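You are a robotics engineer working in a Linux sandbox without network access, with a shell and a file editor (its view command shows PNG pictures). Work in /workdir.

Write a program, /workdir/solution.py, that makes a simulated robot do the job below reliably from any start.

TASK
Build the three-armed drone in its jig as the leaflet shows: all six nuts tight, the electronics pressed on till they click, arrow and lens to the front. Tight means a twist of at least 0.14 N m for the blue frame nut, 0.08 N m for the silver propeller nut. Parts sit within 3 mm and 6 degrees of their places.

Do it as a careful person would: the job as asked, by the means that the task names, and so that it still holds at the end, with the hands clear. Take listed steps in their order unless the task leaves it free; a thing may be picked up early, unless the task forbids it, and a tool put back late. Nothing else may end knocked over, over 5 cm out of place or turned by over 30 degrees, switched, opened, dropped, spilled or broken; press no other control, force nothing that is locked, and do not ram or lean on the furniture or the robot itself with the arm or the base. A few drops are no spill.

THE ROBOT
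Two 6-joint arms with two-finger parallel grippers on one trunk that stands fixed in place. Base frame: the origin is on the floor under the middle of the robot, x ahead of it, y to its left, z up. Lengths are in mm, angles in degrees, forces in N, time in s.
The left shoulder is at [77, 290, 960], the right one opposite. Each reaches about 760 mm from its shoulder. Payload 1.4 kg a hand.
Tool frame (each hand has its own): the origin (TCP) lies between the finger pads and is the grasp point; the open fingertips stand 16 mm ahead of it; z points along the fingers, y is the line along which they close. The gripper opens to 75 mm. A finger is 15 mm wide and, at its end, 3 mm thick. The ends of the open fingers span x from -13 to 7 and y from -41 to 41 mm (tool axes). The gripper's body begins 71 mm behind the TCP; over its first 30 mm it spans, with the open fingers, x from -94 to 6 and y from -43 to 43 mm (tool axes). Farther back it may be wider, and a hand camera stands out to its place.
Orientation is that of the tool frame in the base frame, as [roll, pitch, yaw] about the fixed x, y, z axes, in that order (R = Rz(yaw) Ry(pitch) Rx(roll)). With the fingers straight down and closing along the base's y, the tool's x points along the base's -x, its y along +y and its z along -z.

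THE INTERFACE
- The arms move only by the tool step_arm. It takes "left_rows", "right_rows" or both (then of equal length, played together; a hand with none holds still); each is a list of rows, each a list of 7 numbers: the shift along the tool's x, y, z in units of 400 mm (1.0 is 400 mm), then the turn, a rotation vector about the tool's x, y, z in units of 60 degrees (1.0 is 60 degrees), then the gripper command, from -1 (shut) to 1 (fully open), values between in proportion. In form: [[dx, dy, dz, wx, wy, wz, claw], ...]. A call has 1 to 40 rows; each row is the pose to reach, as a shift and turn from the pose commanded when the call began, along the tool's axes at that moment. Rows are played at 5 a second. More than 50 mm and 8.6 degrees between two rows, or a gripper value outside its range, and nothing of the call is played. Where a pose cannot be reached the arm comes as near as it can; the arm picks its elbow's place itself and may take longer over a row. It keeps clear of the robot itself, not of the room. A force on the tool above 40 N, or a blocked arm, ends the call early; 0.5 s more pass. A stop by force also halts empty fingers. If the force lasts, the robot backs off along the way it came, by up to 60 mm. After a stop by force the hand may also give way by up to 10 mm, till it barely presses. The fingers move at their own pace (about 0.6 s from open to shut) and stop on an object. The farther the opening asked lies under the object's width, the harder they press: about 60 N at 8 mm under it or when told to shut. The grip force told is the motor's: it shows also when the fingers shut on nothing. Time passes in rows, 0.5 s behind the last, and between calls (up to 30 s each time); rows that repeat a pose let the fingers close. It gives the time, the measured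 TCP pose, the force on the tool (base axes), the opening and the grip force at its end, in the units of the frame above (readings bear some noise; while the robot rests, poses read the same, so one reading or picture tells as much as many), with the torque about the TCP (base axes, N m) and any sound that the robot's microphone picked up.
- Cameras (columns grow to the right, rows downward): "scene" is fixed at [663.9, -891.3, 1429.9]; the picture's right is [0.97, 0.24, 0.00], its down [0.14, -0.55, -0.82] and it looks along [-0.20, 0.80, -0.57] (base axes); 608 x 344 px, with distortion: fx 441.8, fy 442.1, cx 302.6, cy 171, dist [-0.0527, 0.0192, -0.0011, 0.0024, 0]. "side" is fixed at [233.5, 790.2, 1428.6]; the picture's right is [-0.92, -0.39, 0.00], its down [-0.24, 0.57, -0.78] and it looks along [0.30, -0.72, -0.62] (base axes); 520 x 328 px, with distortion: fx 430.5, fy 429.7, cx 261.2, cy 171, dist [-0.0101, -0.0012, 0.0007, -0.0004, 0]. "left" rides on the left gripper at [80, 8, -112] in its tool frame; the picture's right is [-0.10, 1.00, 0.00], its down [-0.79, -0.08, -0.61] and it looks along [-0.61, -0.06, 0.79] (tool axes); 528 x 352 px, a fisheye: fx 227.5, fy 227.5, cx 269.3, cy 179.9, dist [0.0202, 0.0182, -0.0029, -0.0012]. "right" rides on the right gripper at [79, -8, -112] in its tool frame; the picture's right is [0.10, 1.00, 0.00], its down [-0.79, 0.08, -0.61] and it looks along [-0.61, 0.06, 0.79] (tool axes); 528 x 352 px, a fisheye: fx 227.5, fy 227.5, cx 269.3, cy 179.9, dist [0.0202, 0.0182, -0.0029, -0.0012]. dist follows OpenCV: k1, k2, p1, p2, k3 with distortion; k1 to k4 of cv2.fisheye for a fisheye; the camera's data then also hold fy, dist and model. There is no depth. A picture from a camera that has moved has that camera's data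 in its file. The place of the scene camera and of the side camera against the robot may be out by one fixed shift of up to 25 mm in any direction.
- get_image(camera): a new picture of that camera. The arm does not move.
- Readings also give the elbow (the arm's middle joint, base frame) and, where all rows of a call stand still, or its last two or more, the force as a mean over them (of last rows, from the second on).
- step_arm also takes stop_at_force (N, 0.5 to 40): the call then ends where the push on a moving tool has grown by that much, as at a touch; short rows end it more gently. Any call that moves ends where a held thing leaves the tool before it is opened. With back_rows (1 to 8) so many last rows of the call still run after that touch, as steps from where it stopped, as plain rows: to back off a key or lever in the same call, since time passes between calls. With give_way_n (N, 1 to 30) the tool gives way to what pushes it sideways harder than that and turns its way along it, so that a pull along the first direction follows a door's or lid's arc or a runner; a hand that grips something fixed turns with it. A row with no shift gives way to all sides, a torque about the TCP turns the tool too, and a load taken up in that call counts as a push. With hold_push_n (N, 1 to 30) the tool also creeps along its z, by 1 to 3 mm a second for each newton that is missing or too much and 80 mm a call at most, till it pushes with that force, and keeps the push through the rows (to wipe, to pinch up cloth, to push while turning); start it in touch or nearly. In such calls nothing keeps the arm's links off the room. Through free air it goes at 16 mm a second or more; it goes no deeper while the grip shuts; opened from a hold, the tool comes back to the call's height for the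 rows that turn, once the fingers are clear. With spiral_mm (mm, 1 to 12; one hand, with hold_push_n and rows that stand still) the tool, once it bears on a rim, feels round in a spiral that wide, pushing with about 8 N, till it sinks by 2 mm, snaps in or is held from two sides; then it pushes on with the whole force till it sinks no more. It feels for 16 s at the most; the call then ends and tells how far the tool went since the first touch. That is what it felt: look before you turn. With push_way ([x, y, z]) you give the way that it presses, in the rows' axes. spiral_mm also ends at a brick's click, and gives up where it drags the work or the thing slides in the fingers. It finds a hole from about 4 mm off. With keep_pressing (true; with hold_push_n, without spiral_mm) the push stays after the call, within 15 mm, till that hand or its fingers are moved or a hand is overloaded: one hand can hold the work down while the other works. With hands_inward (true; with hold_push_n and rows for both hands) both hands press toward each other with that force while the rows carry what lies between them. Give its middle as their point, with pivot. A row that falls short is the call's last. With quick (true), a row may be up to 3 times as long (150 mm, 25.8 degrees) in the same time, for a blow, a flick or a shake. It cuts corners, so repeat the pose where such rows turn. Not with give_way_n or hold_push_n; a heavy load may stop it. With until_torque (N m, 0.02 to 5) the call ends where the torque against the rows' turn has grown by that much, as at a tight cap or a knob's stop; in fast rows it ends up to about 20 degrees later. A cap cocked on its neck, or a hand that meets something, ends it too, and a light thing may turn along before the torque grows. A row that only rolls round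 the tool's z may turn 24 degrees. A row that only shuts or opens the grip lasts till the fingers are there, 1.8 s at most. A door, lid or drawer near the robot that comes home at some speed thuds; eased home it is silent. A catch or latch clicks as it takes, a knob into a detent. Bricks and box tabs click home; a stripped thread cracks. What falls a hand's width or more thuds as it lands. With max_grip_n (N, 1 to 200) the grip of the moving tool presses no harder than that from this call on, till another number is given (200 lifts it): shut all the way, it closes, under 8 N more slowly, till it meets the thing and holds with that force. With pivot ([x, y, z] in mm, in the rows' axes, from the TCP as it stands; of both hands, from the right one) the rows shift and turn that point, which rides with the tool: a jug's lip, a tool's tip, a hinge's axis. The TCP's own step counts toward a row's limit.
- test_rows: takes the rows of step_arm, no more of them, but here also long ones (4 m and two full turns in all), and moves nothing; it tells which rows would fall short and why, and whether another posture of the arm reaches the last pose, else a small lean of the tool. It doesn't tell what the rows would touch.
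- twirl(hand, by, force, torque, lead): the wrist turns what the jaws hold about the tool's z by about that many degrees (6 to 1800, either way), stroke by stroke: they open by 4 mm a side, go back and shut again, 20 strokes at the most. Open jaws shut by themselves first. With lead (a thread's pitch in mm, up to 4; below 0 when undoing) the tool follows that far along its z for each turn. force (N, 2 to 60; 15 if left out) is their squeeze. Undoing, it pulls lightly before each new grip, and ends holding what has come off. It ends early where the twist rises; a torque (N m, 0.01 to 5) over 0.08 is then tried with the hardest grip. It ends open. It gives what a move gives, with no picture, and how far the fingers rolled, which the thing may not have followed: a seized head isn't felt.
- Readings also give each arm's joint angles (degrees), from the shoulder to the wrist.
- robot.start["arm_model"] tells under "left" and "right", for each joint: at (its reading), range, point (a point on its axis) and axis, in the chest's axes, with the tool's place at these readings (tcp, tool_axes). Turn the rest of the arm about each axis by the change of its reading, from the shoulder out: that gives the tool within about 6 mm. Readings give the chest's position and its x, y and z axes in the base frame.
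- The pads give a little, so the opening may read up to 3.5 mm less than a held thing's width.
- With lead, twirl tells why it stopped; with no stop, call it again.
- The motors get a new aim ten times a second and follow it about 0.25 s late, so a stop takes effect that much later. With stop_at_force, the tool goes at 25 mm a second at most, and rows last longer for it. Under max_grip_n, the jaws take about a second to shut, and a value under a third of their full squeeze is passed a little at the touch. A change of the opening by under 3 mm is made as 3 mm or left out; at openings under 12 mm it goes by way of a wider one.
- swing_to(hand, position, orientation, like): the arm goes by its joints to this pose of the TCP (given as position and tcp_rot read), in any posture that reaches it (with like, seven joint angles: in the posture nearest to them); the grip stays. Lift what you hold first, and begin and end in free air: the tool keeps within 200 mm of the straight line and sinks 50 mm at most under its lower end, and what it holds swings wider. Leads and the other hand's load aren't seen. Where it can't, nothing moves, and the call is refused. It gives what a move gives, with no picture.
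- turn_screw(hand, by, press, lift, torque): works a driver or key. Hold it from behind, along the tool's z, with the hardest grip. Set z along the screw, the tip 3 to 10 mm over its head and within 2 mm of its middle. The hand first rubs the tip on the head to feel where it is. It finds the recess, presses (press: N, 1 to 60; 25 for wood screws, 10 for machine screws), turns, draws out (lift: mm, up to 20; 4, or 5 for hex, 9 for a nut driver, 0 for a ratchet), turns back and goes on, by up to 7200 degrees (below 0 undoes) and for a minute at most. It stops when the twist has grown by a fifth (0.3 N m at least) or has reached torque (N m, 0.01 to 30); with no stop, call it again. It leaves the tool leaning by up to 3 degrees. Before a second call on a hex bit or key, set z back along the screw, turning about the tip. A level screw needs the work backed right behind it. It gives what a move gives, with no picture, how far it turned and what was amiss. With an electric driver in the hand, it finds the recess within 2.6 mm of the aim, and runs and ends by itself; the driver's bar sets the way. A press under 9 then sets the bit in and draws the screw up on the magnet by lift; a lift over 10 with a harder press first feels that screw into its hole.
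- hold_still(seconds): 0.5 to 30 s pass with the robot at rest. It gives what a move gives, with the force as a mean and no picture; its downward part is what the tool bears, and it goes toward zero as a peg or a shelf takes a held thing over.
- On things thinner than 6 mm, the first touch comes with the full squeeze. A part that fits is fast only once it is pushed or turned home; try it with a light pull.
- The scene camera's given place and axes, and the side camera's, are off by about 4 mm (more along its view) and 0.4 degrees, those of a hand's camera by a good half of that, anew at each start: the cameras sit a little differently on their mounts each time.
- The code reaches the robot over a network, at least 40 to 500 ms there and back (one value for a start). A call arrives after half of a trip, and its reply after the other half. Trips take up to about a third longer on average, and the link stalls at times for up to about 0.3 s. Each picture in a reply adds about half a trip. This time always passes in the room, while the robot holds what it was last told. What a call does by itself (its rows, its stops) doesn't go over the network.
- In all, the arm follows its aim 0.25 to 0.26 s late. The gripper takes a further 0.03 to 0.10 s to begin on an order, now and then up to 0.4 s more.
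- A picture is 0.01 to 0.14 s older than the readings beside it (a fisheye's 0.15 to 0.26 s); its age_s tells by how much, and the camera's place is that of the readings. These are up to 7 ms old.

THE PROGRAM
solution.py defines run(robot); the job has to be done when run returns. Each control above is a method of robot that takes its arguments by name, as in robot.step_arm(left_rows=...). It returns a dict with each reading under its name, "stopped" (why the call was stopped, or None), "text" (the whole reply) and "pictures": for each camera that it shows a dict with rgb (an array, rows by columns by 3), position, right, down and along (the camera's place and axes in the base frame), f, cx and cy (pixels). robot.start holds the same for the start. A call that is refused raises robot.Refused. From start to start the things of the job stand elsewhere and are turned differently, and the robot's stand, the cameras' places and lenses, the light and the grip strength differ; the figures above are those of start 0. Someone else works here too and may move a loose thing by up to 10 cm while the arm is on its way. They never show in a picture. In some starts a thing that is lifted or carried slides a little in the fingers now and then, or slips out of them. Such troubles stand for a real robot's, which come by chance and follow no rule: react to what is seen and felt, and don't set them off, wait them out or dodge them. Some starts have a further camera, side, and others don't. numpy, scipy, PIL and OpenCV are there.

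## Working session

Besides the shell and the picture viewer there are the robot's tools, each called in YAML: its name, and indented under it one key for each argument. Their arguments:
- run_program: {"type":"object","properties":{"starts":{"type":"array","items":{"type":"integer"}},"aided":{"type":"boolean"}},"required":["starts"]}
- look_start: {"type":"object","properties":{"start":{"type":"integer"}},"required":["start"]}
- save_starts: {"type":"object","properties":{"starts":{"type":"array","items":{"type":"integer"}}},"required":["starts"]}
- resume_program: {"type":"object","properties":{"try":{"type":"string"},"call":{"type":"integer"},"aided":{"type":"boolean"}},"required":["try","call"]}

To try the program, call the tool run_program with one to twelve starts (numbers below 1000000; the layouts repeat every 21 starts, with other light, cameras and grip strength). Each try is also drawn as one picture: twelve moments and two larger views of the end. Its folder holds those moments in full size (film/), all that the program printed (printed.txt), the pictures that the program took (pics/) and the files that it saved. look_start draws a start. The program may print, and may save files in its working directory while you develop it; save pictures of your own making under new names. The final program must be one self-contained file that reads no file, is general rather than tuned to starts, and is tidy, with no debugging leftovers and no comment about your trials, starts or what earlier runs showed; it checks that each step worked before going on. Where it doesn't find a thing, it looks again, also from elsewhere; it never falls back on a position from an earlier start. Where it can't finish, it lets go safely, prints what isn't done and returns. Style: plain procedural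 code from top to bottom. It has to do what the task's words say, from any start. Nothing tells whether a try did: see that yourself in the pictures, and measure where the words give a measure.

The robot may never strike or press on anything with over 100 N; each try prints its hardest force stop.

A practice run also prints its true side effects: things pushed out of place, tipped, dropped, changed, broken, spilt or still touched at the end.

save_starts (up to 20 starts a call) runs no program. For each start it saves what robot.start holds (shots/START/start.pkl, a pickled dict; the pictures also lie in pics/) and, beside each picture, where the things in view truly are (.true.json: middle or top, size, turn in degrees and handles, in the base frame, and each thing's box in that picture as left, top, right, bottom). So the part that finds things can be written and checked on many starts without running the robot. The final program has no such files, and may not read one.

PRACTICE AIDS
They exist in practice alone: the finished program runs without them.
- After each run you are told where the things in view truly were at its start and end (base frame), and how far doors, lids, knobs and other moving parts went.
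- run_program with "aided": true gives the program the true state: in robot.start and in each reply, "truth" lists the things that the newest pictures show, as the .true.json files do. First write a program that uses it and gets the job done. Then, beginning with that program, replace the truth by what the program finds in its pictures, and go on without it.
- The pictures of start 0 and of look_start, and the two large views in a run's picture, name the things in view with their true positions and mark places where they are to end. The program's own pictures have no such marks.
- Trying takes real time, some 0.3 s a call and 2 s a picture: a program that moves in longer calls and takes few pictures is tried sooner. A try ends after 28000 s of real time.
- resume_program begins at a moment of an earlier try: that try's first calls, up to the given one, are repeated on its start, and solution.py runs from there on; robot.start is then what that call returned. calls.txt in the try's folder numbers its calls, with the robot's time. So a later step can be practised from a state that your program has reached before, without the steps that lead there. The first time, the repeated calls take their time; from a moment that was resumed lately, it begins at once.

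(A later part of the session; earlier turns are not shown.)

```bash
cd /workdir; cat src/i_handling.py
```

```text
# ---------------------------------------------------------------- taking and putting parts

LEAD_IN = np.array([0.7, 0.5, -1.0, 0.5, 0.5, 0.7])
# How a part may have turned in the fingers (tool axes), how freely it is fitted from there, and how much better it must fit.
# Only a propeller can turn about other lines than the closing one, and the silver nut shows too faintly to tell.
SLIDES = [((0, 0, 0), (0.5, 1.5, 0.5), 0.06), *[((0, y, 0), (3, 10, 2), 0.15) for y in (0, -10, 10, -20, 20)]]
OWN_SLIDES = {"propeller": SLIDES + [((x, 0, z), (10, 10, 20), 0.25) for z in (0, -12, 12, -24, 24, -36, 36) for x in (0, -12, 12)],
              "propeller nut": []}
# Places to try round a peg, along and across the hand's heading; the cameras tell the first less well.
SEARCH = [(0, 0), (1.3, 0), (-1.3, 0), (0, 0), (2.2, 0.8), (-2.2, -0.8), (0, 1.2), (0, -1.2)]


def refit_held(job, views, part):
    """Corrects a held part's pose in the fingers, also where it has slid. Only a second view tells its distance well."""
    form, tool, axes = SHAPES[part["kind"]], views[0]["tool"], views[0]["at"][:3, :3]
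    others, prior, pinch = bodies(job, near=tool[:3, 3]), tool @ part["grip"], carry(tool, [1, 0, 11])
    at, share = fit(views[:1], form, prior, [0.5, 0.5, 0.1, 1, 0.3, 0.3], others, (3, 2, 1.5), pinch, prior, axes)
    for turn, turns, gain in OWN_SLIDES.get(part["kind"], SLIDES):
        if share < 0.9 * part["share"]:
            start = slide(views[0], form, about(pinch, turn=tool[:3, :3] @ turn) @ prior, 11, others)
            slid, more = fit(views[:1], form, start, [1.2, 0.7, 1.2, *turns], others, (5, 4, 3, 2, 1.5), pinch, prior, tool[:3, :3])
            if more > share + gain:
                at, share = slid, more
                say("    slid", gap(inverse(tool) @ at, inverse(tool) @ prior), share)  #DBG
    part["share"] = min(max(share, 0.55), 0.95 * part["share"] + 0.05 * share)
    if len(views) > 1:
        ray, best, views[1]["near"] = unit(pinch - views[0]["at"][:3, 3]), (0, at), views[1]["near"][:1] + views[0]["near"]
        for shift in (0, -2, 2, -4, 4):
            trial, _ = fit(views, form, pose(shift * ray) @ at, [0.4, 0.4, 2, 0.7, 0.5, 0.5], others, (3, 2, 1.5), pinch, at, axes)
            good, count = (m[0, 0] for m in adjust([(views[1], [])], [(form, trial, [freedom(pinch, np.zeros(6))])], others, (1.5,)))
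            score = good * count / (count + 15) - 0.01 * abs(shift)
            best = (score, trial) if score > best[0] else best
        say("    depth", best[0], count, (best[1] - at)[:3, 3] @ ray)  #DBG
        at = best[1] if best[0] > 0.15 else at
    part["grip"] = inverse(tool) @ at
    say("    held", gap(part["grip"], inverse(tool) @ prior), share)  #DBG


def tip_height(tool):
    return carry(tool, [[7, 0, 15], [-5, 0, 15]])[:, 2].min()


def descend(job, hand, at, height=16.0, lead=0.0, **options):
    """Comes down slowly onto a pose; with a lead, each joint turns the same way at the end, whatever its friction."""
    way = line(above(hand, at, height), at, 2.5)
    for k, share in enumerate(lead * np.clip(1 - np.arange(len(way)) / 5, 0, 1)):
        way[k] = tool_for(hand, joints_for(hand, way[k])[0] + share * LEAD_IN)
    return move(job, hand, line(wish(job, hand), way[0], 12) + way + [at], **options)


def reach_round(job, hand, part, grasp):
    """Brings the open fingers round a part, touching the ground once for its height. Gives the last view."""
    trim, drop, foot = np.array([0, 0, -2.5]), None, carry(part["at"], SHAPES[part["kind"]]["a"])[:, 2].min()
    flat = grasp["blade"] or foot < MAT_TOP + 2.5 and lean(part["at"]) < 2.5
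    ground = foot if flat and not grasp["blade"] else ground_under(job, carry(tool_on(part["at"], grasp), [7, 0, 15]))
    hover, slant = 14, 1 - tool_on(part["at"], grasp)[2, 2] ** 2
    for attempt in range(7):
        goal = tool_on(part["at"], grasp)
        clear = 0 if grasp["blade"] else tip_height(goal) - ground
        touch = not hover and flat and clear < (12 if drop is None else 2)
        descend(job, hand, pose(np.r_[trim[:2], -clear - 10] if touch else trim) @ above(hand, goal, hover), 26 if touch else 16)
        view = snap(job, hand)
        drop = ground - tip_height(view["tool"]) if touch else drop
        if abs(drop or 0) > 7:
            raise Setback(f"the fingers stop on something beside the {part['kind']}")
        place_view(job, view, raised(view["tool"], drop or 0))
        if in_view(job, part, view):
            part["share"] = refit(job, part, [view], [2, 2, 0.1 + slant, 0.5, 0.5, 2] if flat else [3, 3, 2, 1, 1, 2], 6)
        miss = gap(above(hand, tool_on(part["at"], grasp), hover), view["tool"])[:3]
        say("  miss", miss, part["share"], drop, clear)  #DBG
        if part["share"] < 0.3:
            raise Setback(f"the {part['kind']} is not where it was")
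        off = np.abs([miss @ np.cross(view["tool"][:3, 1], UP), miss @ view["tool"][:3, 1], miss[2] * (clear >= 2)])
        if not hover and (off < np.array([1.5 + 2.5 * slant * (not grasp["blade"]), 1.8, 1.0]) + 0.25 * attempt).all():
            return view
        trim = trim + (np.r_[0.6 * miss[:2], -drop] if touch else 0.6 * miss)
        hover *= off[1] > 4
    raise Setback(f"the fingers do not get round the {part['kind']}")


def take(job, hand, part, grasp, alike):
    """Picks a part up with a grasp, and from then on counts it as held with an alike one. A grasp that fails loses merit."""
    arm, before, form = job[hand], part["at"], SHAPES[part["kind"]]
    park(job, other(hand))
    travel(job, hand, above(hand, tool_on(before, grasp), 45), min(grasp["width"] + 14, 75))
    view = observe(job, hand)
    share = part["share"] = refit(job, part, [view], [6, 6, 1.5, 1, 1, 5], 14)
    say("take", part["kind"], hand, grasp["name"], share, gap(part["at"], before), part["at"][:3, 3])  #DBG
    truth(job, part["at"][:3, 3])  #DBG
    if share < 0.45 or np.linalg.norm(gap(part["at"], before)[:2]) > 12:
        raise Setback(f"the {part['kind']} is not where it was")
    if strike_gone(job, view):
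        raise Setback(f"something near the {part['kind']} has been moved")
    stake = 3 * np.array([g["way"][0] == grasp["way"][0] and abs(g["way"][1] - grasp["way"][1]) <= 10 for g in form["grasps"]])
    form["merit"] -= stake
    seen = inverse(reach_round(job, hand, part, grasp)["tool"]) @ tool_on(part["at"], grasp)
    for force in (6, 200) if grasp["rough"] else (200,):
        move(job, hand, [0, 0], max_grip_n=force)
    say("  width", arm["width"], gap(seen, np.eye(4)))  #DBG
    if not (0 if grasp["blade"] else 0.3 if grasp["rough"] else 0.9) * grasp["width"] - 3 < arm["width"] < grasp["width"] + 3:
        raise Setback(f"the fingers did not close on the {part['kind']}")
    form["merit"] += stake * (not grasp["blade"])
    grip = pose(seen[:3, 3] * [1, 0, 1], turn_of(seen) * [0, 1, 0]) @ inverse(rolled_back(alike) @ alike["tool"])
    part.update(state="held", grip=grip, width=arm["width"])
    arm["held"] = part
    slide_to(job, hand, above(hand, true_pose(job, hand), 20), 5)
    if not grasp["rough"]:
        refit_held(job, [snap(job, hand)], part)


def let_go(job, hand):
    arm, part = job[hand], job[hand]["held"]
    part.update(state="loose", at=true_pose(job, hand) @ part["grip"])
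    arm["held"] = None
    back_off(job, hand, 9 if arm["width"] > 1.5 else 22)


def back_off(job, hand, wider=9):
    """Stops bearing on anything, opens the fingers a little and raises them."""
    at, opening = true_pose(job, hand), min(job[hand]["width"] + wider, 75)
    move(job, hand, [at, at, opening, opening], max_grip_n=200)
    slide_to(job, hand, above(hand, at, 35), 5)


def put_down(job, hand, stage):
    """Sets the held part down on the mat, and notes that it has to be found anew."""
    part = job[hand]["held"]
    at = stage @ inverse(part["grip"])
    park(job, other(hand))
    travel(job, hand, above(hand, at, 16))
    descend(job, hand, raised(at, -9 if job[hand]["width"] > 1.5 else -4), 20)
    say("  put down", gap(true_pose(job, hand), at), job[hand]["force"])  #DBG
    let_go(job, hand)
    forget(job, part, stage[:3, 3])


def comb(job, hand, part, tools):
    """Draws the tips of shut fingers over the ground along a way that moves a part."""
    say("COMB", part["kind"], hand, carry(inverse(part["at"]), carry(tools[0], [1, 0, 15])), lean(tools[0] @ pose(turn=[0, 180, 0])))  #DBG
    park(job, other(hand))
    travel(job, hand, above(hand, tools[0], 45), 0)
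    descend(job, hand, above(hand, tools[0], 22), 14)
    view, before = observe(job, hand), part["at"]
    if refit(job, part, [view], [6, 6, 1.5, 2, 2, 5], 14) > 0.3 and np.linalg.norm(gap(part["at"], before)[:2]) < 12:
        tools = pose((gap(part["at"], before) + gap(true_pose(job, hand), view["tool"]))[:3] * [1, 1, 0]) @ tools
        descend(job, hand, raised(tools[0], -5), 26)
        say("  comb down", gap(true_pose(job, hand), tools[0]), gap(part["at"], before))  #DBG
        snap(job, hand)  #DBG
        move(job, hand, list(raised(tools, -3)))
        say("  combed", gap(true_pose(job, hand), tools[-1]), job[hand]["force"])  #DBG
        snap(job, hand)  #DBG
    back_off(job, hand, 0)
    forget(job, part, part["at"][:3, 3])


def look_both(job, hand, both=True):
    """Pictures of a hand's camera and, if asked, of the other one, fitted to the jig, the drone and what the hand holds."""
    views, part = [snap(job, name) for name in (hand, other(hand))[:1 + both]], job[hand]["held"]
    if sight(job, views)[0] < 0.45 and sight(job, views, True).max() < 0.3:
        raise Setback("the drone does not look as it should")
    if part:
        refit_held(job, views, part)
    say("    drone", gap(inverse(job["jig"]) @ job["parts"][0]["at"], np.eye(4)))  #DBG
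    return views


def misfit(job, hand, seat, slant=np.eye(4), anew=True):
    """Shift and turn that would bring the held part onto its seat, as the cameras show both, and the part's place."""
    part = job[hand]["held"]
    at = (look_both(job, hand, "twist" not in seat)[0] if anew else observe(job, hand))["tool"] @ part["grip"]
    miss = offset(part["kind"], at, slant @ raised(goal_of(seat), seat["rest"]))
    say("  misfit", job["robot"].n, miss, "F", job[hand]["force"], "lag", gap(job[hand]["read"], job[hand]["aim"])[:3], "at", carry(inverse(job["jig"]), at[:3, 3]))  #DBG
    return miss, at[:3, 3]


def line_up(job, hand, seat, slant=np.eye(4)):
    """Holds the part right over its seat, with the other hand watching unless it is a nut. Gives the wish that would seat it."""
    height, part = seat["entry"] + 4.5, job[hand]["held"]
    at = raised(slant @ goal_of(seat) @ inverse(part["grip"]), seat["rest"] + height - 2.5)
    travel(job, hand, above(hand, at, 22))
    watch = None if "twist" in seat else best_watch(job, hand, part, raised(at, -2), height)
    if watch is not None:
        travel(job, other(hand), watch, 75)
        say("  watch", watch[:3, 3], gap(true_pose(job, other(hand)), watch))  #DBG
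    for gain in (1.0, 0.7, 0.5):
        descend(job, hand, at, 20, 1)
        miss, place = misfit(job, hand, seat, slant)
        miss[2] += height
        at = about(place, gain * miss[:3], gain * miss[3:]) @ wish(job, hand)
        if np.linalg.norm(miss[:2]) < 1.5 and np.abs(miss[2:]).max() < 1.5:
            break
    return raised(at, -height)


def onto_peg(job, hand, seat):
    """Lowers the held part onto its peg, hop by hop where it stays on the tip. Gives the last misfit."""
    home, entry, entered = line_up(job, hand, seat), seat["entry"], False
    across = unit(home[:3, 1] * [1, 1, 0])
    for along, aside in SEARCH:
        if not entered:
            descend(job, hand, raised(home, entry - 4.5), 25, 1)
            miss, place = misfit(job, hand, seat)
        if entered or miss[2] > 2.2 - entry:
            if entered:
                slide_to(job, hand, raised(home, 12), 2.5)
            slide_to(job, hand, raised(home, -3.5), 2.5, 1)
            miss, place = misfit(job, hand, seat)
            entered = miss[2] > 12 - entry
        if is_down(seat, miss):
            break
        shift = miss[:3] * [1, 1, 0] + (along * np.cross(across, UP) + aside * across) * (not entered)
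        home = about(place, 0.7 * shift, 0.7 * miss[3:] * UP) @ home
    return miss


def onto_thread(job, hand, seat):
    """Rests a nut on its screw beside the hole, to learn how high it is held, and feels for the hole. Tells whether it sank."""
    home, part, entry = line_up(job, hand, seat), job[hand]["held"], seat["entry"]
    across = unit(home[:3, 1] * [1, 1, 0])
    beside = np.array([pose(side * across) @ raised(home, entry - 5) for side in (4.5, -4.5)])
    descend(job, hand, beside[room(beside, obstacles(job), part["width"], part["width"])[0].argmax()], 20, 1)
    error = np.clip(misfit(job, hand, seat, anew=False)[0][2] + entry, -4, 4)
    say("  TIP", error)  #DBG
    truth(job, goal_of(seat)[:3, 3], "nut")  #DBG
    home, part["grip"] = raised(home, -error), pose(error * UP @ home[:3, :3]) @ part["grip"]
    for span in (7, 8, 8):
        descend(job, hand, raised(home, -2.5), 20, 1)
        miss, place = misfit(job, hand, seat, anew=False)
        if miss[2] < -entry / 2:
            at = pose(miss[:3] * [1, 1, 0]) @ pushed(hand, true_pose(job, hand), place, -3 * UP)
            move(job, hand, [pose(span * np.sin(a) * np.cross(across, UP) + 0.6 * span * np.sin(8 * a) * across) @ at
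                             for a in np.linspace(0, 2 * np.pi, 33)])
            slide_to(job, hand, raised(true_pose(job, hand), -5), 2.5, 1)
            say("  WIGGLE")  #DBG
            miss = misfit(job, hand, seat, anew=False)[0]
        truth(job, goal_of(seat)[:3, 3], "nut")  #DBG
        if miss[2] > -entry / 2 and np.linalg.norm(miss[:2]) < 6.5:
            return True
    return False


def into_pocket(job, hand, seat, choice):
    """Dips a corner of the held part into its pocket, pushes it into the pocket's corner and levels it. Gives the misfit."""
    part, goal, (a, b), ways = job[hand]["held"], raised(goal_of(seat), seat["rest"]), POCKETS[seat["kind"]][2:], []
    points = obstacles(job)
    for x, y in itertools.product((1, -1), repeat=2):
        corner, way, turn = carry(goal, [x * a, y * b, 0]), goal[:3, :3] @ [x, y, 0], goal[:3, :3] @ np.degrees([-y / b, x / a, 0])
        tool = raised(about(corner, -1.7 * way, turn) @ goal @ inverse(part["grip"]), seat["entry"] - 2)
        free = min(*room(tool[None], points, part["width"], part["width"])[0], 5) + reach_rating(hand, tool, 25, 3)
        ways.append((free, corner, way, turn))
    _, corner, way, turn = sorted(ways, key=lambda entry: -entry[0])[choice % 3]
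    say("  corner", [round(w[0], 1) for w in ways], way)  #DBG
    descend(job, hand, raised(line_up(job, hand, seat, about(corner, -1.7 * way, turn)), seat["entry"] - 5), 25, 1)
    at, shares = true_pose(job, hand), [*np.linspace(0, 1, 8), 1]
    move(job, hand, [pushed(hand, at, corner, 2.2 * share * way - 1.2 * UP) for share in shares])
    at = true_pose(job, hand)
    move(job, hand, [pushed(hand, about(corner, turn=-share * turn) @ at, corner, (2 - 1.5 * share) * way - (1 + 3 * share) * UP)
                     for share in shares])
    return misfit(job, hand, seat)[0]


def is_down(seat, miss):
    return miss[2] > -seat.get("fall", min(3.5, 0.5 * seat["entry"])) and np.linalg.norm(miss[:2]) < 3


def insert(job, hand, seat):
    """Brings the held part down on its seat, and presses it home if it has to click."""
    clicks = job["clicks"]
    for attempt in range(5 if seat["kind"] in POCKETS else 2):
        if "twist" in seat:
            if onto_thread(job, hand, seat):
                return
            continue
        miss = into_pocket(job, hand, seat, attempt) if seat["kind"] in POCKETS else onto_peg(job, hand, seat)
        if seat["clicks"] and job["clicks"] == clicks and (is_down(seat, miss) or np.linalg.norm(miss[:2]) < 1.2):
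            press(job, hand, seat)
            miss = miss if job["clicks"] > clicks else misfit(job, hand, seat)[0]
        if job["clicks"] > clicks or is_down(seat, miss):
            return
    raise Setback(f"the {seat['kind']} does not go onto its seat")


# ---------------------------------------------------------------- pressing parts home

def hold_down(job, hand):
    """Takes hold of a motor and bears on it, so that a push on the nose does not tip the drone."""
    points, beside = obstacles(job), true_pose(job, other(hand))[None]
    motors = [carry(part["at"], [82, 0, 18]) for part in job["built"] if part["kind"] == "arm"]
    tools = np.array([pinch_at(motor, bearing(hand, motor) + yaw, pitch)
                      for motor in motors for yaw in range(-105, 106, 15) for pitch in range(-10, 51, 10)])
    free = np.minimum(apart(hand, tools, beside), apart(hand, raised(tools, 40), beside))
    rating = reach_rating(hand, tools, 40, 8) + np.minimum(free, 50) / 5 + 5 * -tools[:, 2, 2]
    for k in np.argsort(-rating)[:np.isfinite(rating).sum()]:
        if room(np.array([raised(tools[k], height) for height in (0, 15, 30)]), points, 27, 40)[0].min() > 1.5 \
                and route(job, hand, above(hand, tools[k], 40), 40):
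            say("  hold", k // 105, free[k], rating[k])  #DBG
            travel(job, hand, above(hand, tools[k], 40), 40)
            descend(job, hand, raised(tools[k], -2), 30)
            move(job, hand, [0, 0], max_grip_n=200)
            at = true_pose(job, hand)
            if 18 < job[hand]["width"] < 28:
                move(job, hand, [pushed(hand, at, motors[k * len(motors) // len(tools)], -force * UP) for force in (*range(2, 13, 2), 12)])
            state(job, hand, "  holding")  #DBG
            return


def press(job, hand, seat):
    """Pushes straight down on a seat, harder and harder, until there is a click."""
    point, nose = goal_of(seat)[:3, 3], seat["place"][0] < -55
    if nose:
        hold_down(job, other(hand))
    at, force, played, clicks = true_pose(job, hand), 2, True, job["clicks"]
    while played and force < 30 and job["clicks"] == clicks:
        played = move(job, hand, [pushed(hand, at, point, -(force + more) * UP) for more in (1, 2, 3, 3)])
        force += 3
        say("  press", force, gap(true_pose(job, hand), at), job[hand]["force"])  #DBG
    move(job, hand, [pushed(hand, at, point, -less * UP) for less in (*range(force * played, 2, -3), 2, 2)])
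    say("  unloaded", gap(true_pose(job, hand), at), job[hand]["force"])  #DBG
    if nose and job[other(hand)]["opening"] == 0:
        back_off(job, other(hand))


def press_on_top(job, seat):
    """Presses a part that rests on its seat with the tips of shut fingers."""
    part, ways = seat["part"], []
    top, points = carry(part["at"], [0, 0, SHAPES[part["kind"]]["a"][:, 2].max()]), obstacles(job, part)
    for hand in HANDS:
        tools = np.array([tool_at(top, bearing(hand, top) + yaw, pitch) @ pose([-1 - 6 * np.tanh(pitch / 8), 0, -15])
                          for yaw in (0, -30, 30, -60, 60) for pitch in range(0, 51, 10)])
        rating = reach_rating(hand, tools, 30, 8) + np.minimum(room(tools, points, 0, 0)[0], 5) + 10 * -tools[:, 2, 2]
        ways.append((rating.max(), hand, tools[rating.argmax()]))
    _, hand, tool = max(ways, key=lambda entry: entry[0])
    say("TOP PRESS", hand)  #DBG
    park(job, other(hand))
    travel(job, hand, above(hand, tool, 30), 0)
    descend(job, hand, raised(tool, 8), 20, 1)
    miss = gap(tool, observe(job, hand)["tool"])[:3] * [1, 1, 0]
    descend(job, hand, pose(miss - 5 * UP) @ tool, 28, 1)
    press(job, hand, seat)
    slide_to(job, hand, above(hand, true_pose(job, hand), 35), 5)


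# ---------------------------------------------------------------- tightening nuts

def best_stroke(job, part, place):
    """The hand and the tool poses, 5 degrees apart, of the longest clockwise stroke round a nut."""
    level = [dict(p, at=goal_of(p["seat"])) if p["kind"] == "plate" and "seat" in p else p for p in job["parts"] if p is not part]
    points, best = obstacles(dict(job, parts=level)), (-np.inf, None, None)
    points = points[np.linalg.norm(points - place, axis=1) < 220]
    for hand in HANDS:
        for pitch in range(0, 56, 5):
            tools = np.array([pinch_at(place + part["seat"]["pinch"] * UP, bearing(hand, place) + yaw, pitch) for yaw in range(150, -151, -5)])
            usable = np.minimum(ease(hand, tools), ease(hand, raised(tools, 12)) + 4) > 10
            usable[usable] = np.min(room(tools[usable], points, 15, 27), 0) > 1.5
            for first, last in np.flatnonzero(np.diff(np.r_[0, usable, 0])).reshape(-1, 2):
                count = min(last - first, 39)
                first = np.clip(11, first, last - count)
                if count > 5 and count - pitch / 5 > best[0]:
                    best = (count - pitch / 5, hand, tools[first:first + count])
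    return best[1:]


def tighten(job, seat, part):
    """Runs a nut down stroke by stroke, and slowly at the end, until it stands against the twist asked for in two grips."""
    place = goal_of(seat)[:3, 3]
    hand, stroke = best_stroke(job, part, place)
    if hand is None:
        raise Setback(f"no room to turn the {part['kind']}")
    say("stroke", hand, len(stroke) * 5, lean(stroke[0] @ pose(turn=[0, 180, 0])))  #DBG
    park(job, other(hand))
    travel(job, hand, above(hand, stroke[0], 30), 27)
    descend(job, hand, raised(stroke[0], -1), 25)
    view, marks = observe(job, hand), np.linspace(0, len(stroke) - 1, len(stroke) // 4 + 2).round().astype(int)
    start = stroke[0, :3, 3] + goal_of(seat)[:3, 3] - place - gap(view["tool"], true_pose(job, hand))[:3]
    say("  at nut", gap(view["tool"], stroke[0]), start - stroke[0, :3, 3])  #DBG
    stroke = pose(start - true_pose(job, hand)[:3, 3] - UP) @ stroke
    descend(job, hand, stroke[0], 10)
    arm, k, twists, played, firm = job[hand], 0, [0], True, 0
    while firm < 2:
        if k >= len(stroke) - 2 or twists[-1] >= seat["twist"]:
            move(job, hand, [27, *stroke[marks[marks < k][::-1]]], quick=True)
            say("  back", start - true_pose(job, hand)[:3, 3], stroke[0, :3, 3] - start)  #DBG
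            stroke, k = pose(np.clip(stroke[0, :3, 3] + 0.4 * (start - true_pose(job, hand)[:3, 3]), start - 6, start + 6) - stroke[0, :3, 3]) @ stroke, 0
        if played and max(twists[-2:]) < 0.5 * seat["twist"]:
            firm = 0
            played = move(job, hand, [0] * int(k == 0) + list(stroke[marks[marks > k]]), quick=True, max_grip_n=seat["squeeze"],
                          until_torque=0.6 * seat["twist"])
        else:
            played = move(job, hand, [0] * int(k == 0) + list(stroke[k + 1:k + 3]), max_grip_n=seat["squeeze"])
        reached = max(np.argmin([np.linalg.norm(gap(at, wish(job, hand))[3:]) for at in stroke]), k + 1)
        seat["turned"], k = seat["turned"] + 5 * (reached - k) * (arm["width"] > 10), reached
        twists.append(arm["torque"][2])
        firm += twists[-1] >= seat["twist"]
        say("  stroke", seat["turned"], k, "w", arm["width"], "T", arm["torque"], "F", arm["force"], gap(true_pose(job, hand), stroke[k]))  #DBG
        if arm["width"] < 10:
            raise Setback(f"the fingers lost the {part['kind']}")
        if len(twists) > 120 or seat["turned"] > 14 * 360:
            raise Setback(f"the {part['kind']} does not get tight")
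    say("TIGHT", seat["turned"], "free %.2f" % np.median(twists[1:-4] or [0]), np.array(twists[-5:]))  #DBG
    back_off(job, hand)
    return hand
```

```bash
cd /workdir; cat src/j_survey.py src/k_build.py
```

```text
# ---------------------------------------------------------------- looking round

def begin(robot):
    """The job's record: the hands, the model of their errors, and the parts found so far."""
    job = dict(robot=robot, troubles=(Setback, robot.Refused), clicks=0, jig=None, parts=[], lost=[], to_come=[], model=np.r_[0, 0, 0, ERRORS, ERRORS],
               doubt=np.diag(np.r_[30, 30, 8, ERRORS_SPREAD, ERRORS_SPREAD] ** 2), left={}, right={})
    take_readings(job, robot.start)
    for hand in HANDS:
        picture = robot.start["pictures"][hand]
        job[hand].update(aim=job[hand]["read"], opening=75.0, held=None, mount=find_mount(job, hand, picture), lens=make_view(picture))
        level = tool_at(SHOULDER[hand] + [390, 0, -110])
        learn(job, lambda model: (level, true_pose(job, hand, level, model)), np.diag([2, 2, 1, 1e4, 1e4, 1e4]))
    return job


def nearer_hand(point):
    return HANDS[bool(point[1] < 0)]


def look_at(job, hand, point, distance=270, twist=0, pitch=-5):
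    """Takes a hand to where its camera shows a point clear of the fingers, about as asked, and takes a picture."""
    asked = [(d, slant, t, p) for d in range(distance, 560, 25) for slant in (10, 18, 25) for t in (twist, twist / 2, 0)
             for p in range(-20, 46, 5)]
    asked.sort(key=lambda a: (a[0] - distance) / 4 + abs(a[1] - 14) + abs(a[2] - twist) + abs(a[3] - pitch))
    for d, slant, t, p in asked:
        at = tool_at(point, bearing(hand, point) + t, p) @ pose(
            [d * np.sin(np.radians(slant)) - 80, 0, 112 - d * np.cos(np.radians(slant))])
        if at[2, 3] > MAT_TOP + 115 and ease(hand, at) > 10:
            break
    park(job, other(hand))
    travel(job, hand, at, 75)
    return snap(job, hand)


def set_jig(job, at):
    seat = dict(base=dict(at=at), place=(0, 0, 0), yaw=0)
    job.update(jig=at, parts=[dict(kind="lower plate", state="fitted", at=at, seat=seat, play=[1.5, 1.5, 0.3, 0.6, 0.6, 1.2])])


def spot_jig(job, point):
    """Looks at a point; tells the jig's likeliest pose in that picture and the share of its edges found there."""
    stand = merged([(SHAPES["jig"], np.eye(4)), (SHAPES["lower plate"], np.eye(4))])
    view, best = look_at(job, nearer_hand(point), [*point, MAT_TOP], 320), (0, None)
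    mask_out(view, view["near"])
    for score, at in search([view], stand, np.eye(4), pose([*point, MAT_TOP + 1]), (250, 250), range(0, 360, 8), 2):
        for turn in (0, 180):
            at = at @ pose(turn=[0, 0, turn])
            share = fit([view], stand, slide(view, stand, at, 36, rolls=(-5, -2.5, 0, 2.5, 5)), [12, 12, 12, 5, 5, 5],
                        reaches=(8, 6, 4, 3, 2, 1.5), pivot=view["tool"][:3, 3], prior=at)[1]
            say("jig?", score, share, at[:3, 3], heading(at))  #DBG
            best = (share, at) if share > best[0] else best
    return best


def find_jig(job):
    """Looks for the jig from several places. Tells whether it was found."""
    for point in ([450, 60], [450, -60], [430, 300], [430, -300], [600, 150], [600, -150], [280, 100], [280, -100]):
        share, at = spot_jig(job, point)
        if share > 0.6 and np.linalg.norm(at[:2, 3] - point) > 100:
            share, at = spot_jig(job, at[:2, 3])
        if share > 0.7:
            job["model"][:3] = at[0, 3], at[1, 3], heading(at)
            set_jig(job, at)
            return True
    return False


def survey(job, spots=((-70, 170), (-330, -165, 0, 165, 330)), **more):
    """Pictures of the whole mat and its surroundings."""
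    points = [carry(job["jig"], [x, y, 0]) for k, y in enumerate(spots[1]) for x in spots[0][::(-1) ** k]]
    views = []
    for hand in HANDS:
        for point in points:
            if nearer_hand(point) == hand:
                views.append(look_at(job, hand, point, **more))
                sight(job, views[-1:])
    return views


def calibrate(job):
    """Learns the jig's place and the arms' errors from pictures of the jig, taken in different postures."""
    views = []
    for hand in HANDS:
        for k, (distance, twist, pitch) in enumerate(((270, 0, 0), (240, 75, -5), (240, -75, -5), (240, 0, 40))):
            views.append(look_at(job, hand, carry(job["jig"], [20, 0, 0]), distance, twist, pitch))
            sight(job, views[-1:], wide=k < 3)
            set_jig(job, jig_pose(job["model"]))
    job["doubt"][:3], job["doubt"][:, :3] = 0, 0
    for view in views:
        if view["seen"] is not None:
            place_view(job, view, job["jig"] @ view["seen"])
    return [view for view in views if view["seen"] is not None]


def table_area(job):
    return job["jig"] @ pose([52, 0, -1]), (240, 430)


def look_for(job, point, **more):
    """Looks for the missing parts round a point, from one place and, while they are missing or doubtful, from others."""
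    views, known = [], {id(part): part for part in job["parts"]}
    for twist in (0, 50, -50):
        job["parts"] = [part for part in job["parts"] if id(part) in known or not doubtful(part)]
        if any(missing(job, kind) for kind in KIT):
            views.append(look_at(job, nearer_hand(point), [*point[:2], MAT_TOP], twist=twist, **more))
            sight(job, views[-1:])
            strike_gone(job, views[-1])
            find_parts(job, views, pose([*point[:2], MAT_TOP]), (160, 160))


def look_again(job, wanted):
    """Looks for lost parts where they were last and then, as long as one is wanted, everywhere."""
    for _ in range(12):
        if job["lost"]:
            look_for(job, job["lost"].pop(), distance=240)
    for spots, twist in ((((-70, 170), (-330, -165, 0, 165, 330)), 30), (((-120, 40, 200), (-370, -220, -70, 70, 220, 370)), -30)):
        if wanted():
            find_parts(job, survey(job, spots, distance=230, twist=twist), *table_area(job))


def loose(job, kind):
    return [part for part in job["parts"] if upright(part["kind"]) == kind and part["state"] == "loose"]


# ---------------------------------------------------------------- the leaflet's steps
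# A seat: the kind of part, which earlier part bears it (0 is the lower plate) and its place and heading there,
# how high over that the part rests until it is pressed or turned home, and how much higher it first meets the seat.

TIGHT = [0.3, 0.3, 0.4, 0.3, 0.3, 0.3]


def seat_for(kind, on, place, yaw=0, rest=0.0, entry=0.0, play=TIGHT, clicks=False, **more):
    return dict(kind=kind, on=on, place=place, yaw=yaw, rest=rest, entry=entry, play=play, clicks=clicks, part=None, **more)


def leaflet(base):
    seats = [
        *[seat_for("arm", 0, (*stud, 30.7), yaw, entry=24, play=TIGHT[:5] + [2]) for stud, yaw in zip(STUDS, (90, -90, 0))],
        seat_for("plate", 0, (0, 0, 40), entry=14.5, play=[0.4, 0.4, 1.5, 0.5, 10, 0.5]),
        *[seat_for("frame nut", 0, (*stud, 42.5), rest=5.5, entry=6.3, play=[0.3, 0.3, 10, 1, 1, 1], over=4, pinch=8.5, squeeze=200, twist=0.24) for stud in STUDS],
        *[seat_for(kind, 4, (*POCKETS[kind][:2], 3), rest=1.5, entry=4, clicks=True) for kind in ("battery", "controller", "camera", "receiver")],
        seat_for("antenna", 4, (-78, -21, 6.5), rest=2, entry=7, clicks=True),
        seat_for("GPS", 4, (38, -19, 27.7), rest=1.2, entry=6.7, clicks=True),
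        *[seat_for("propeller", on, (82, 0, 26.3), 90, entry=19, play=[0.4, 0.4, 0.5, 1, 1, 360], fall=9) for on in (1, 2, 3)],
        *[seat_for("propeller nut", on, (82, 0, 34.3), rest=5, entry=5, play=[0.3, 0.3, 10, 1, 1, 1], over=13 + on, pinch=6.5, squeeze=22, twist=0.15) for on in (1, 2, 3)]]
    for seat in seats:
        seat["base"] = dict(at=goal_of(seats[seat["on"] - 1])) if seat["on"] else base
    return seats


def last_seat(job, kind):
    return [seat for seat in job["seats"] if seat["kind"] == upright(kind)][-1]


def pick(job, part, way):
    """Picks a part up as a carry says."""
    say("PLAN", part["kind"], way[3], way[0], way[4][2, 3] > 760, way[1]["name"], way[4][:2, 3])  #DBG
    job["target"] = part
    take(job, way[3], part, *way[1:3])


def restage(job, part, way):
    pick(job, part, way)
    job["lost"].append(part["at"][:3, 3])
    put_down(job, *way[3:])
    job["target"] = None


def free_up(job, part):
    """If a part is hard to pick up, moves a neighbour that bars the way, or combs the part. Tells whether it did."""
    kind, at, rating = part["kind"], part["at"], access(job, part)
    if rating > -22:
        return False
    near = [p for p in job["parts"] if p["state"] == "loose" and 0 < np.linalg.norm(gap(p["at"], at)[:3]) < 230]
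    alone = best_way(kind, at, [at], obstacles(job, part, *near), False)
    if alone and alone[0] > rating + 8:
        neighbour = min(near, key=lambda p: room_rating(kind, alone[1], at, carry(p["at"], skin(SHAPES[p["kind"]])), 12))
        way = best_stage(job, neighbour, last_seat(job, neighbour["kind"]))[0]
        if way:
            restage(job, neighbour, way)
            return True
    hand, tools = best_comb(job, part, rating + 6) if kind == "propeller" or rating == -np.inf else (None, None)
    if hand:
        comb(job, hand, part, tools)
    return hand is not None


def set_up(job, part):
    """Rights a tipped part, or takes a step toward that. Tells whether it did."""
    way = best_way(part["kind"], part["at"], upright_goals(job, part, 3), obstacles(job, part), False, -25)
    if way is None and free_up(job, part):
        return True
    way = way or best_stage(job, part, last_seat(job, part["kind"]))[0]
    if way:
        restage(job, part, way)
    return way is not None


def bring_nearer(job):
    """Deals with one part that is tipped or would be hard to pick up when its turn has come. Tells whether there was one."""
    if any(set_up(job, part) for part in job["parts"] if part["state"] == "loose" and part["kind"] not in KIT):
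        return True
    rated = [(access(by_then(job, last_seat(job, p["kind"])), p), p) for p in job["parts"] if p["state"] == "loose" and p["kind"] in KIT]
    for later, part in sorted(rated, key=lambda entry: entry[0]):
        if later < -22 or later < min(access(job, part) - 4, -8):
            say("HARD", part["kind"], later, access(job, part), part["at"][:2, 3])  #DBG
            if free_up(job, part):
                return True
            way = best_stage(job, part, last_seat(job, part["kind"]))[0]
            if way:
                restage(job, part, way)
                return True
    return False


def make_room(job):
    """Finds all parts, and brings the awkward ones nearer while the drone is not yet in the way."""
    wanted = sum(KIT.values())
    for part in filter(doubtful, job["parts"][1:]):
        forget(job, part, part["at"][:3, 3])
    for _ in range(16):
        try:
            recover(job)
            look_again(job, lambda: len(job["parts"]) - 1 < wanted)
            wanted = len(job["parts"]) - 1
            if not bring_nearer(job):
                return
        except job["troubles"] as reason:
            print(f"Setback: {reason}.")
            say("SETBACK", reason, job["robot"].n)  #DBG


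def fetch(job, seat):
    """Picks up a part for a seat, by way of a handier place if need be. Gives the hand that holds it."""
    kind = seat["kind"]
    for staged in range(8):
        look_again(job, lambda: not loose(job, kind))
        if any(set_up(job, part) for part in loose(job, kind) if part["kind"] != kind):
            continue
        parts = [part for part in loose(job, kind) if part["kind"] == kind]
        if not parts:
            raise Setback(f"no upright {kind} is to be seen")
        astray = [part for part in parts if np.linalg.norm(gap(part["at"], goal_of(seat))[:3]) < 25]
        ways = [(best_way(kind, part["at"], goals_of(seat), obstacles(job, part)), part) for part in astray or parts]
        way, part = max(ways, key=lambda entry: entry[0][0] if entry[0] else -np.inf)
        rating, exact = way[0] if way else -np.inf, True
        for _, candidate in ways if rating < -7 and (staged == 0 or not way) else ():
            first, onward = best_stage(job, candidate, seat)
            if first and min(onward, first[0] + 8) - 4 > rating:
                way, part, rating, exact = first, candidate, min(onward, first[0] + 8) - 4, False
        if rating < -14 and staged < 3 and free_up(job, part):
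            continue
        if not way:
            raise Setback(f"no way to reach the {kind}")
        if exact:
            pick(job, part, way)
            if kind == "propeller":
                seat["yaw"] = heading(inverse(seat["base"]["at"]) @ way[4] @ way[2]["tool"] @ part["grip"])
            return way[3]
        restage(job, part, way)
    raise Setback(f"the {kind} cannot be brought within easy reach")


def is_seated(job, hand, seat, part, rest):
    """Looks, if need be from several places, whether a part sits on its seat, and notes where it is. None if it is not seen."""
    goal, best, views = raised(goal_of(seat), rest), (0, None), look_both(job, hand)
    starts = {"plate": [about([-7, 0, 0], turn=[0, tip, 0]) for tip in (0, -4.5, -9)],
              "propeller": [pose(turn=yaw * UP) for yaw in range(0, 180, 9)]}.get(part["kind"], [np.eye(4)])
    slack = [1.5, 1.5, 2, 1.5, 2.5, 8 if part["kind"] == "propeller" else 2]
    for twist in (None, 50, -50, 0):
        if twist is not None:
            views = views[-1:] + [look_at(job, hand, goal[:3, 3], 200, twist)]
            sight(job, views[-1:])
        best = max([best] + [fit_part(job, part, goal @ start, views, slack) for start in starts], key=lambda entry: entry[0])
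        miss = offset(part["kind"], goal if best[1] is None else best[1], goal)
        say("CHECK", part["kind"], best[0], miss)  #DBG
        truth(job, goal[:3, 3], {"frame nut": "blue", "propeller nut": "silver", "propeller": "orange"}.get(part["kind"], part["kind"]))  #DBG
        seated = np.linalg.norm(miss[:3]) < 3 and np.abs(miss[3:]).max() < 4 + max(seat["play"][3:5])
        if best[0] > 0.4 and seated:
            break
    part["at"] = best[1] if best[0] > 0.4 else goal
    return seated if best[0] > 0.4 else None


def press_home(job):
    """Presses the electronics again, the last one first, until as many clicks hold as there are of them."""
    seats = [seat for seat in job["seats"] if seat["clicks"] and seat["part"]]
    for seat in seats[-1:] + seats[::-1]:
        if job["clicks"] < len(seats):
            press_on_top(job, seat)
    if job["clicks"] < len(seats):
        print("Not all of the electronics were heard to click.")
    job["clicks"] = len(seats)


def fill(job, seat):
    """Puts a part on a seat, unless one is there already, and makes it fast."""
    part = seat["part"]
    if part and "twist" in seat and seat["turned"] < 360 and not is_seated(job, nearer_hand(part["at"][:3, 3]), seat, part, seat["rest"]):
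        forget(job, part, part["at"][:3, 3])
        seat["part"] = None
    if seat["part"] is None:
        hand = fetch(job, seat)
        part, clicks = job[hand]["held"], job["clicks"]
        dump(job, "held%d" % (len(job["built"]) - 1))  #DBG
        insert(job, hand, seat)
        let_go(job, hand)
        job["target"] = None
        if "twist" in seat:
            part["at"] = raised(goal_of(seat), seat["rest"])
        elif not is_seated(job, hand, seat, part, seat["rest"] * (job["clicks"] == clicks)) and job["clicks"] == clicks:
            job["target"] = part
            raise Setback(f"the {part['kind']} is not on its seat")
        part.update(state="fitted", seat=seat, play=seat["play"])
        seat.update(part=part, turned=0)
    if "twist" in seat:
        dump(job, "rest%d" % (len(job["built"]) - 1))  #DBG
        hand, under = tighten(job, seat, part), job["built"][seat["over"]]
        part["at"] = goal_of(seat)
        if under["kind"] == "plate":
            under.update(at=goal_of(under["seat"]), play=TIGHT)
        else:
            is_seated(job, hand, under["seat"], under, 0)
        if seat["turned"] < 5 * 360 and is_seated(job, hand, seat, part, 0) is False:
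            raise Setback(f"the {seat['kind']} has not run all the way down")
    press_home(job)


def recover(job):
    """After a setback: sets down what is held, clears the hands, and has the part in question looked for anew."""
    for hand in HANDS:
        part = job[hand]["held"]
        if part:
            slide_to(job, hand, above(hand, true_pose(job, hand), 35), 5)
            put_down(job, hand, part["at"])
        elif true_pose(job, hand)[2, 3] < MAT_TOP + 100:
            back_off(job, hand, 9 * (job[hand]["opening"] == 0))
    if job.get("target") is not None and any(p is job["target"] for p in job["parts"]):
        forget(job, job["target"], job["target"]["at"][:3, 3])
    job["target"] = None


def assemble(job):
    """Goes through the leaflet's steps, trying each several times, as far as it gets."""
    for seat in job["seats"][len(job["built"]) - 1:]:
        seat["base"] = job["built"][seat["on"]]
        dump(job, "seat%d" % (len(job["built"]) - 1))  #DBG
        for attempt in range(5):
            try:
                if attempt:
                    recover(job)
                fill(job, seat)
                job["built"].append(seat["part"])
                break
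            except job["troubles"] as reason:
                print(f"Setback: {reason}.")
                say("SETBACK", reason, job["robot"].n)  #DBG
        else:
            return


def run(robot):
    robot = Timed(robot)  #DBG
    job = begin(robot)
    if not find_jig(job):
        print("Not done: the jig was not found.")
        return
    find_parts(job, calibrate(job) + survey(job), *table_area(job))
    job.update(built=job["parts"][:1], seats=leaflet(job["parts"][0]))
    make_room(job)
    assemble(job)
    left = [seat["kind"] for seat in job["seats"][len(job["built"]) - 1:]]
    for _ in range(3):
        try:
            recover(job)
            for hand in HANDS:
                park(job, hand)
            break
        except job["troubles"] as reason:
            print(f"Setback: {reason}.")
    print("Not fitted: " + ", ".join(left) + "." if left else "The drone is built.")
    robot.report()  #DBG
```

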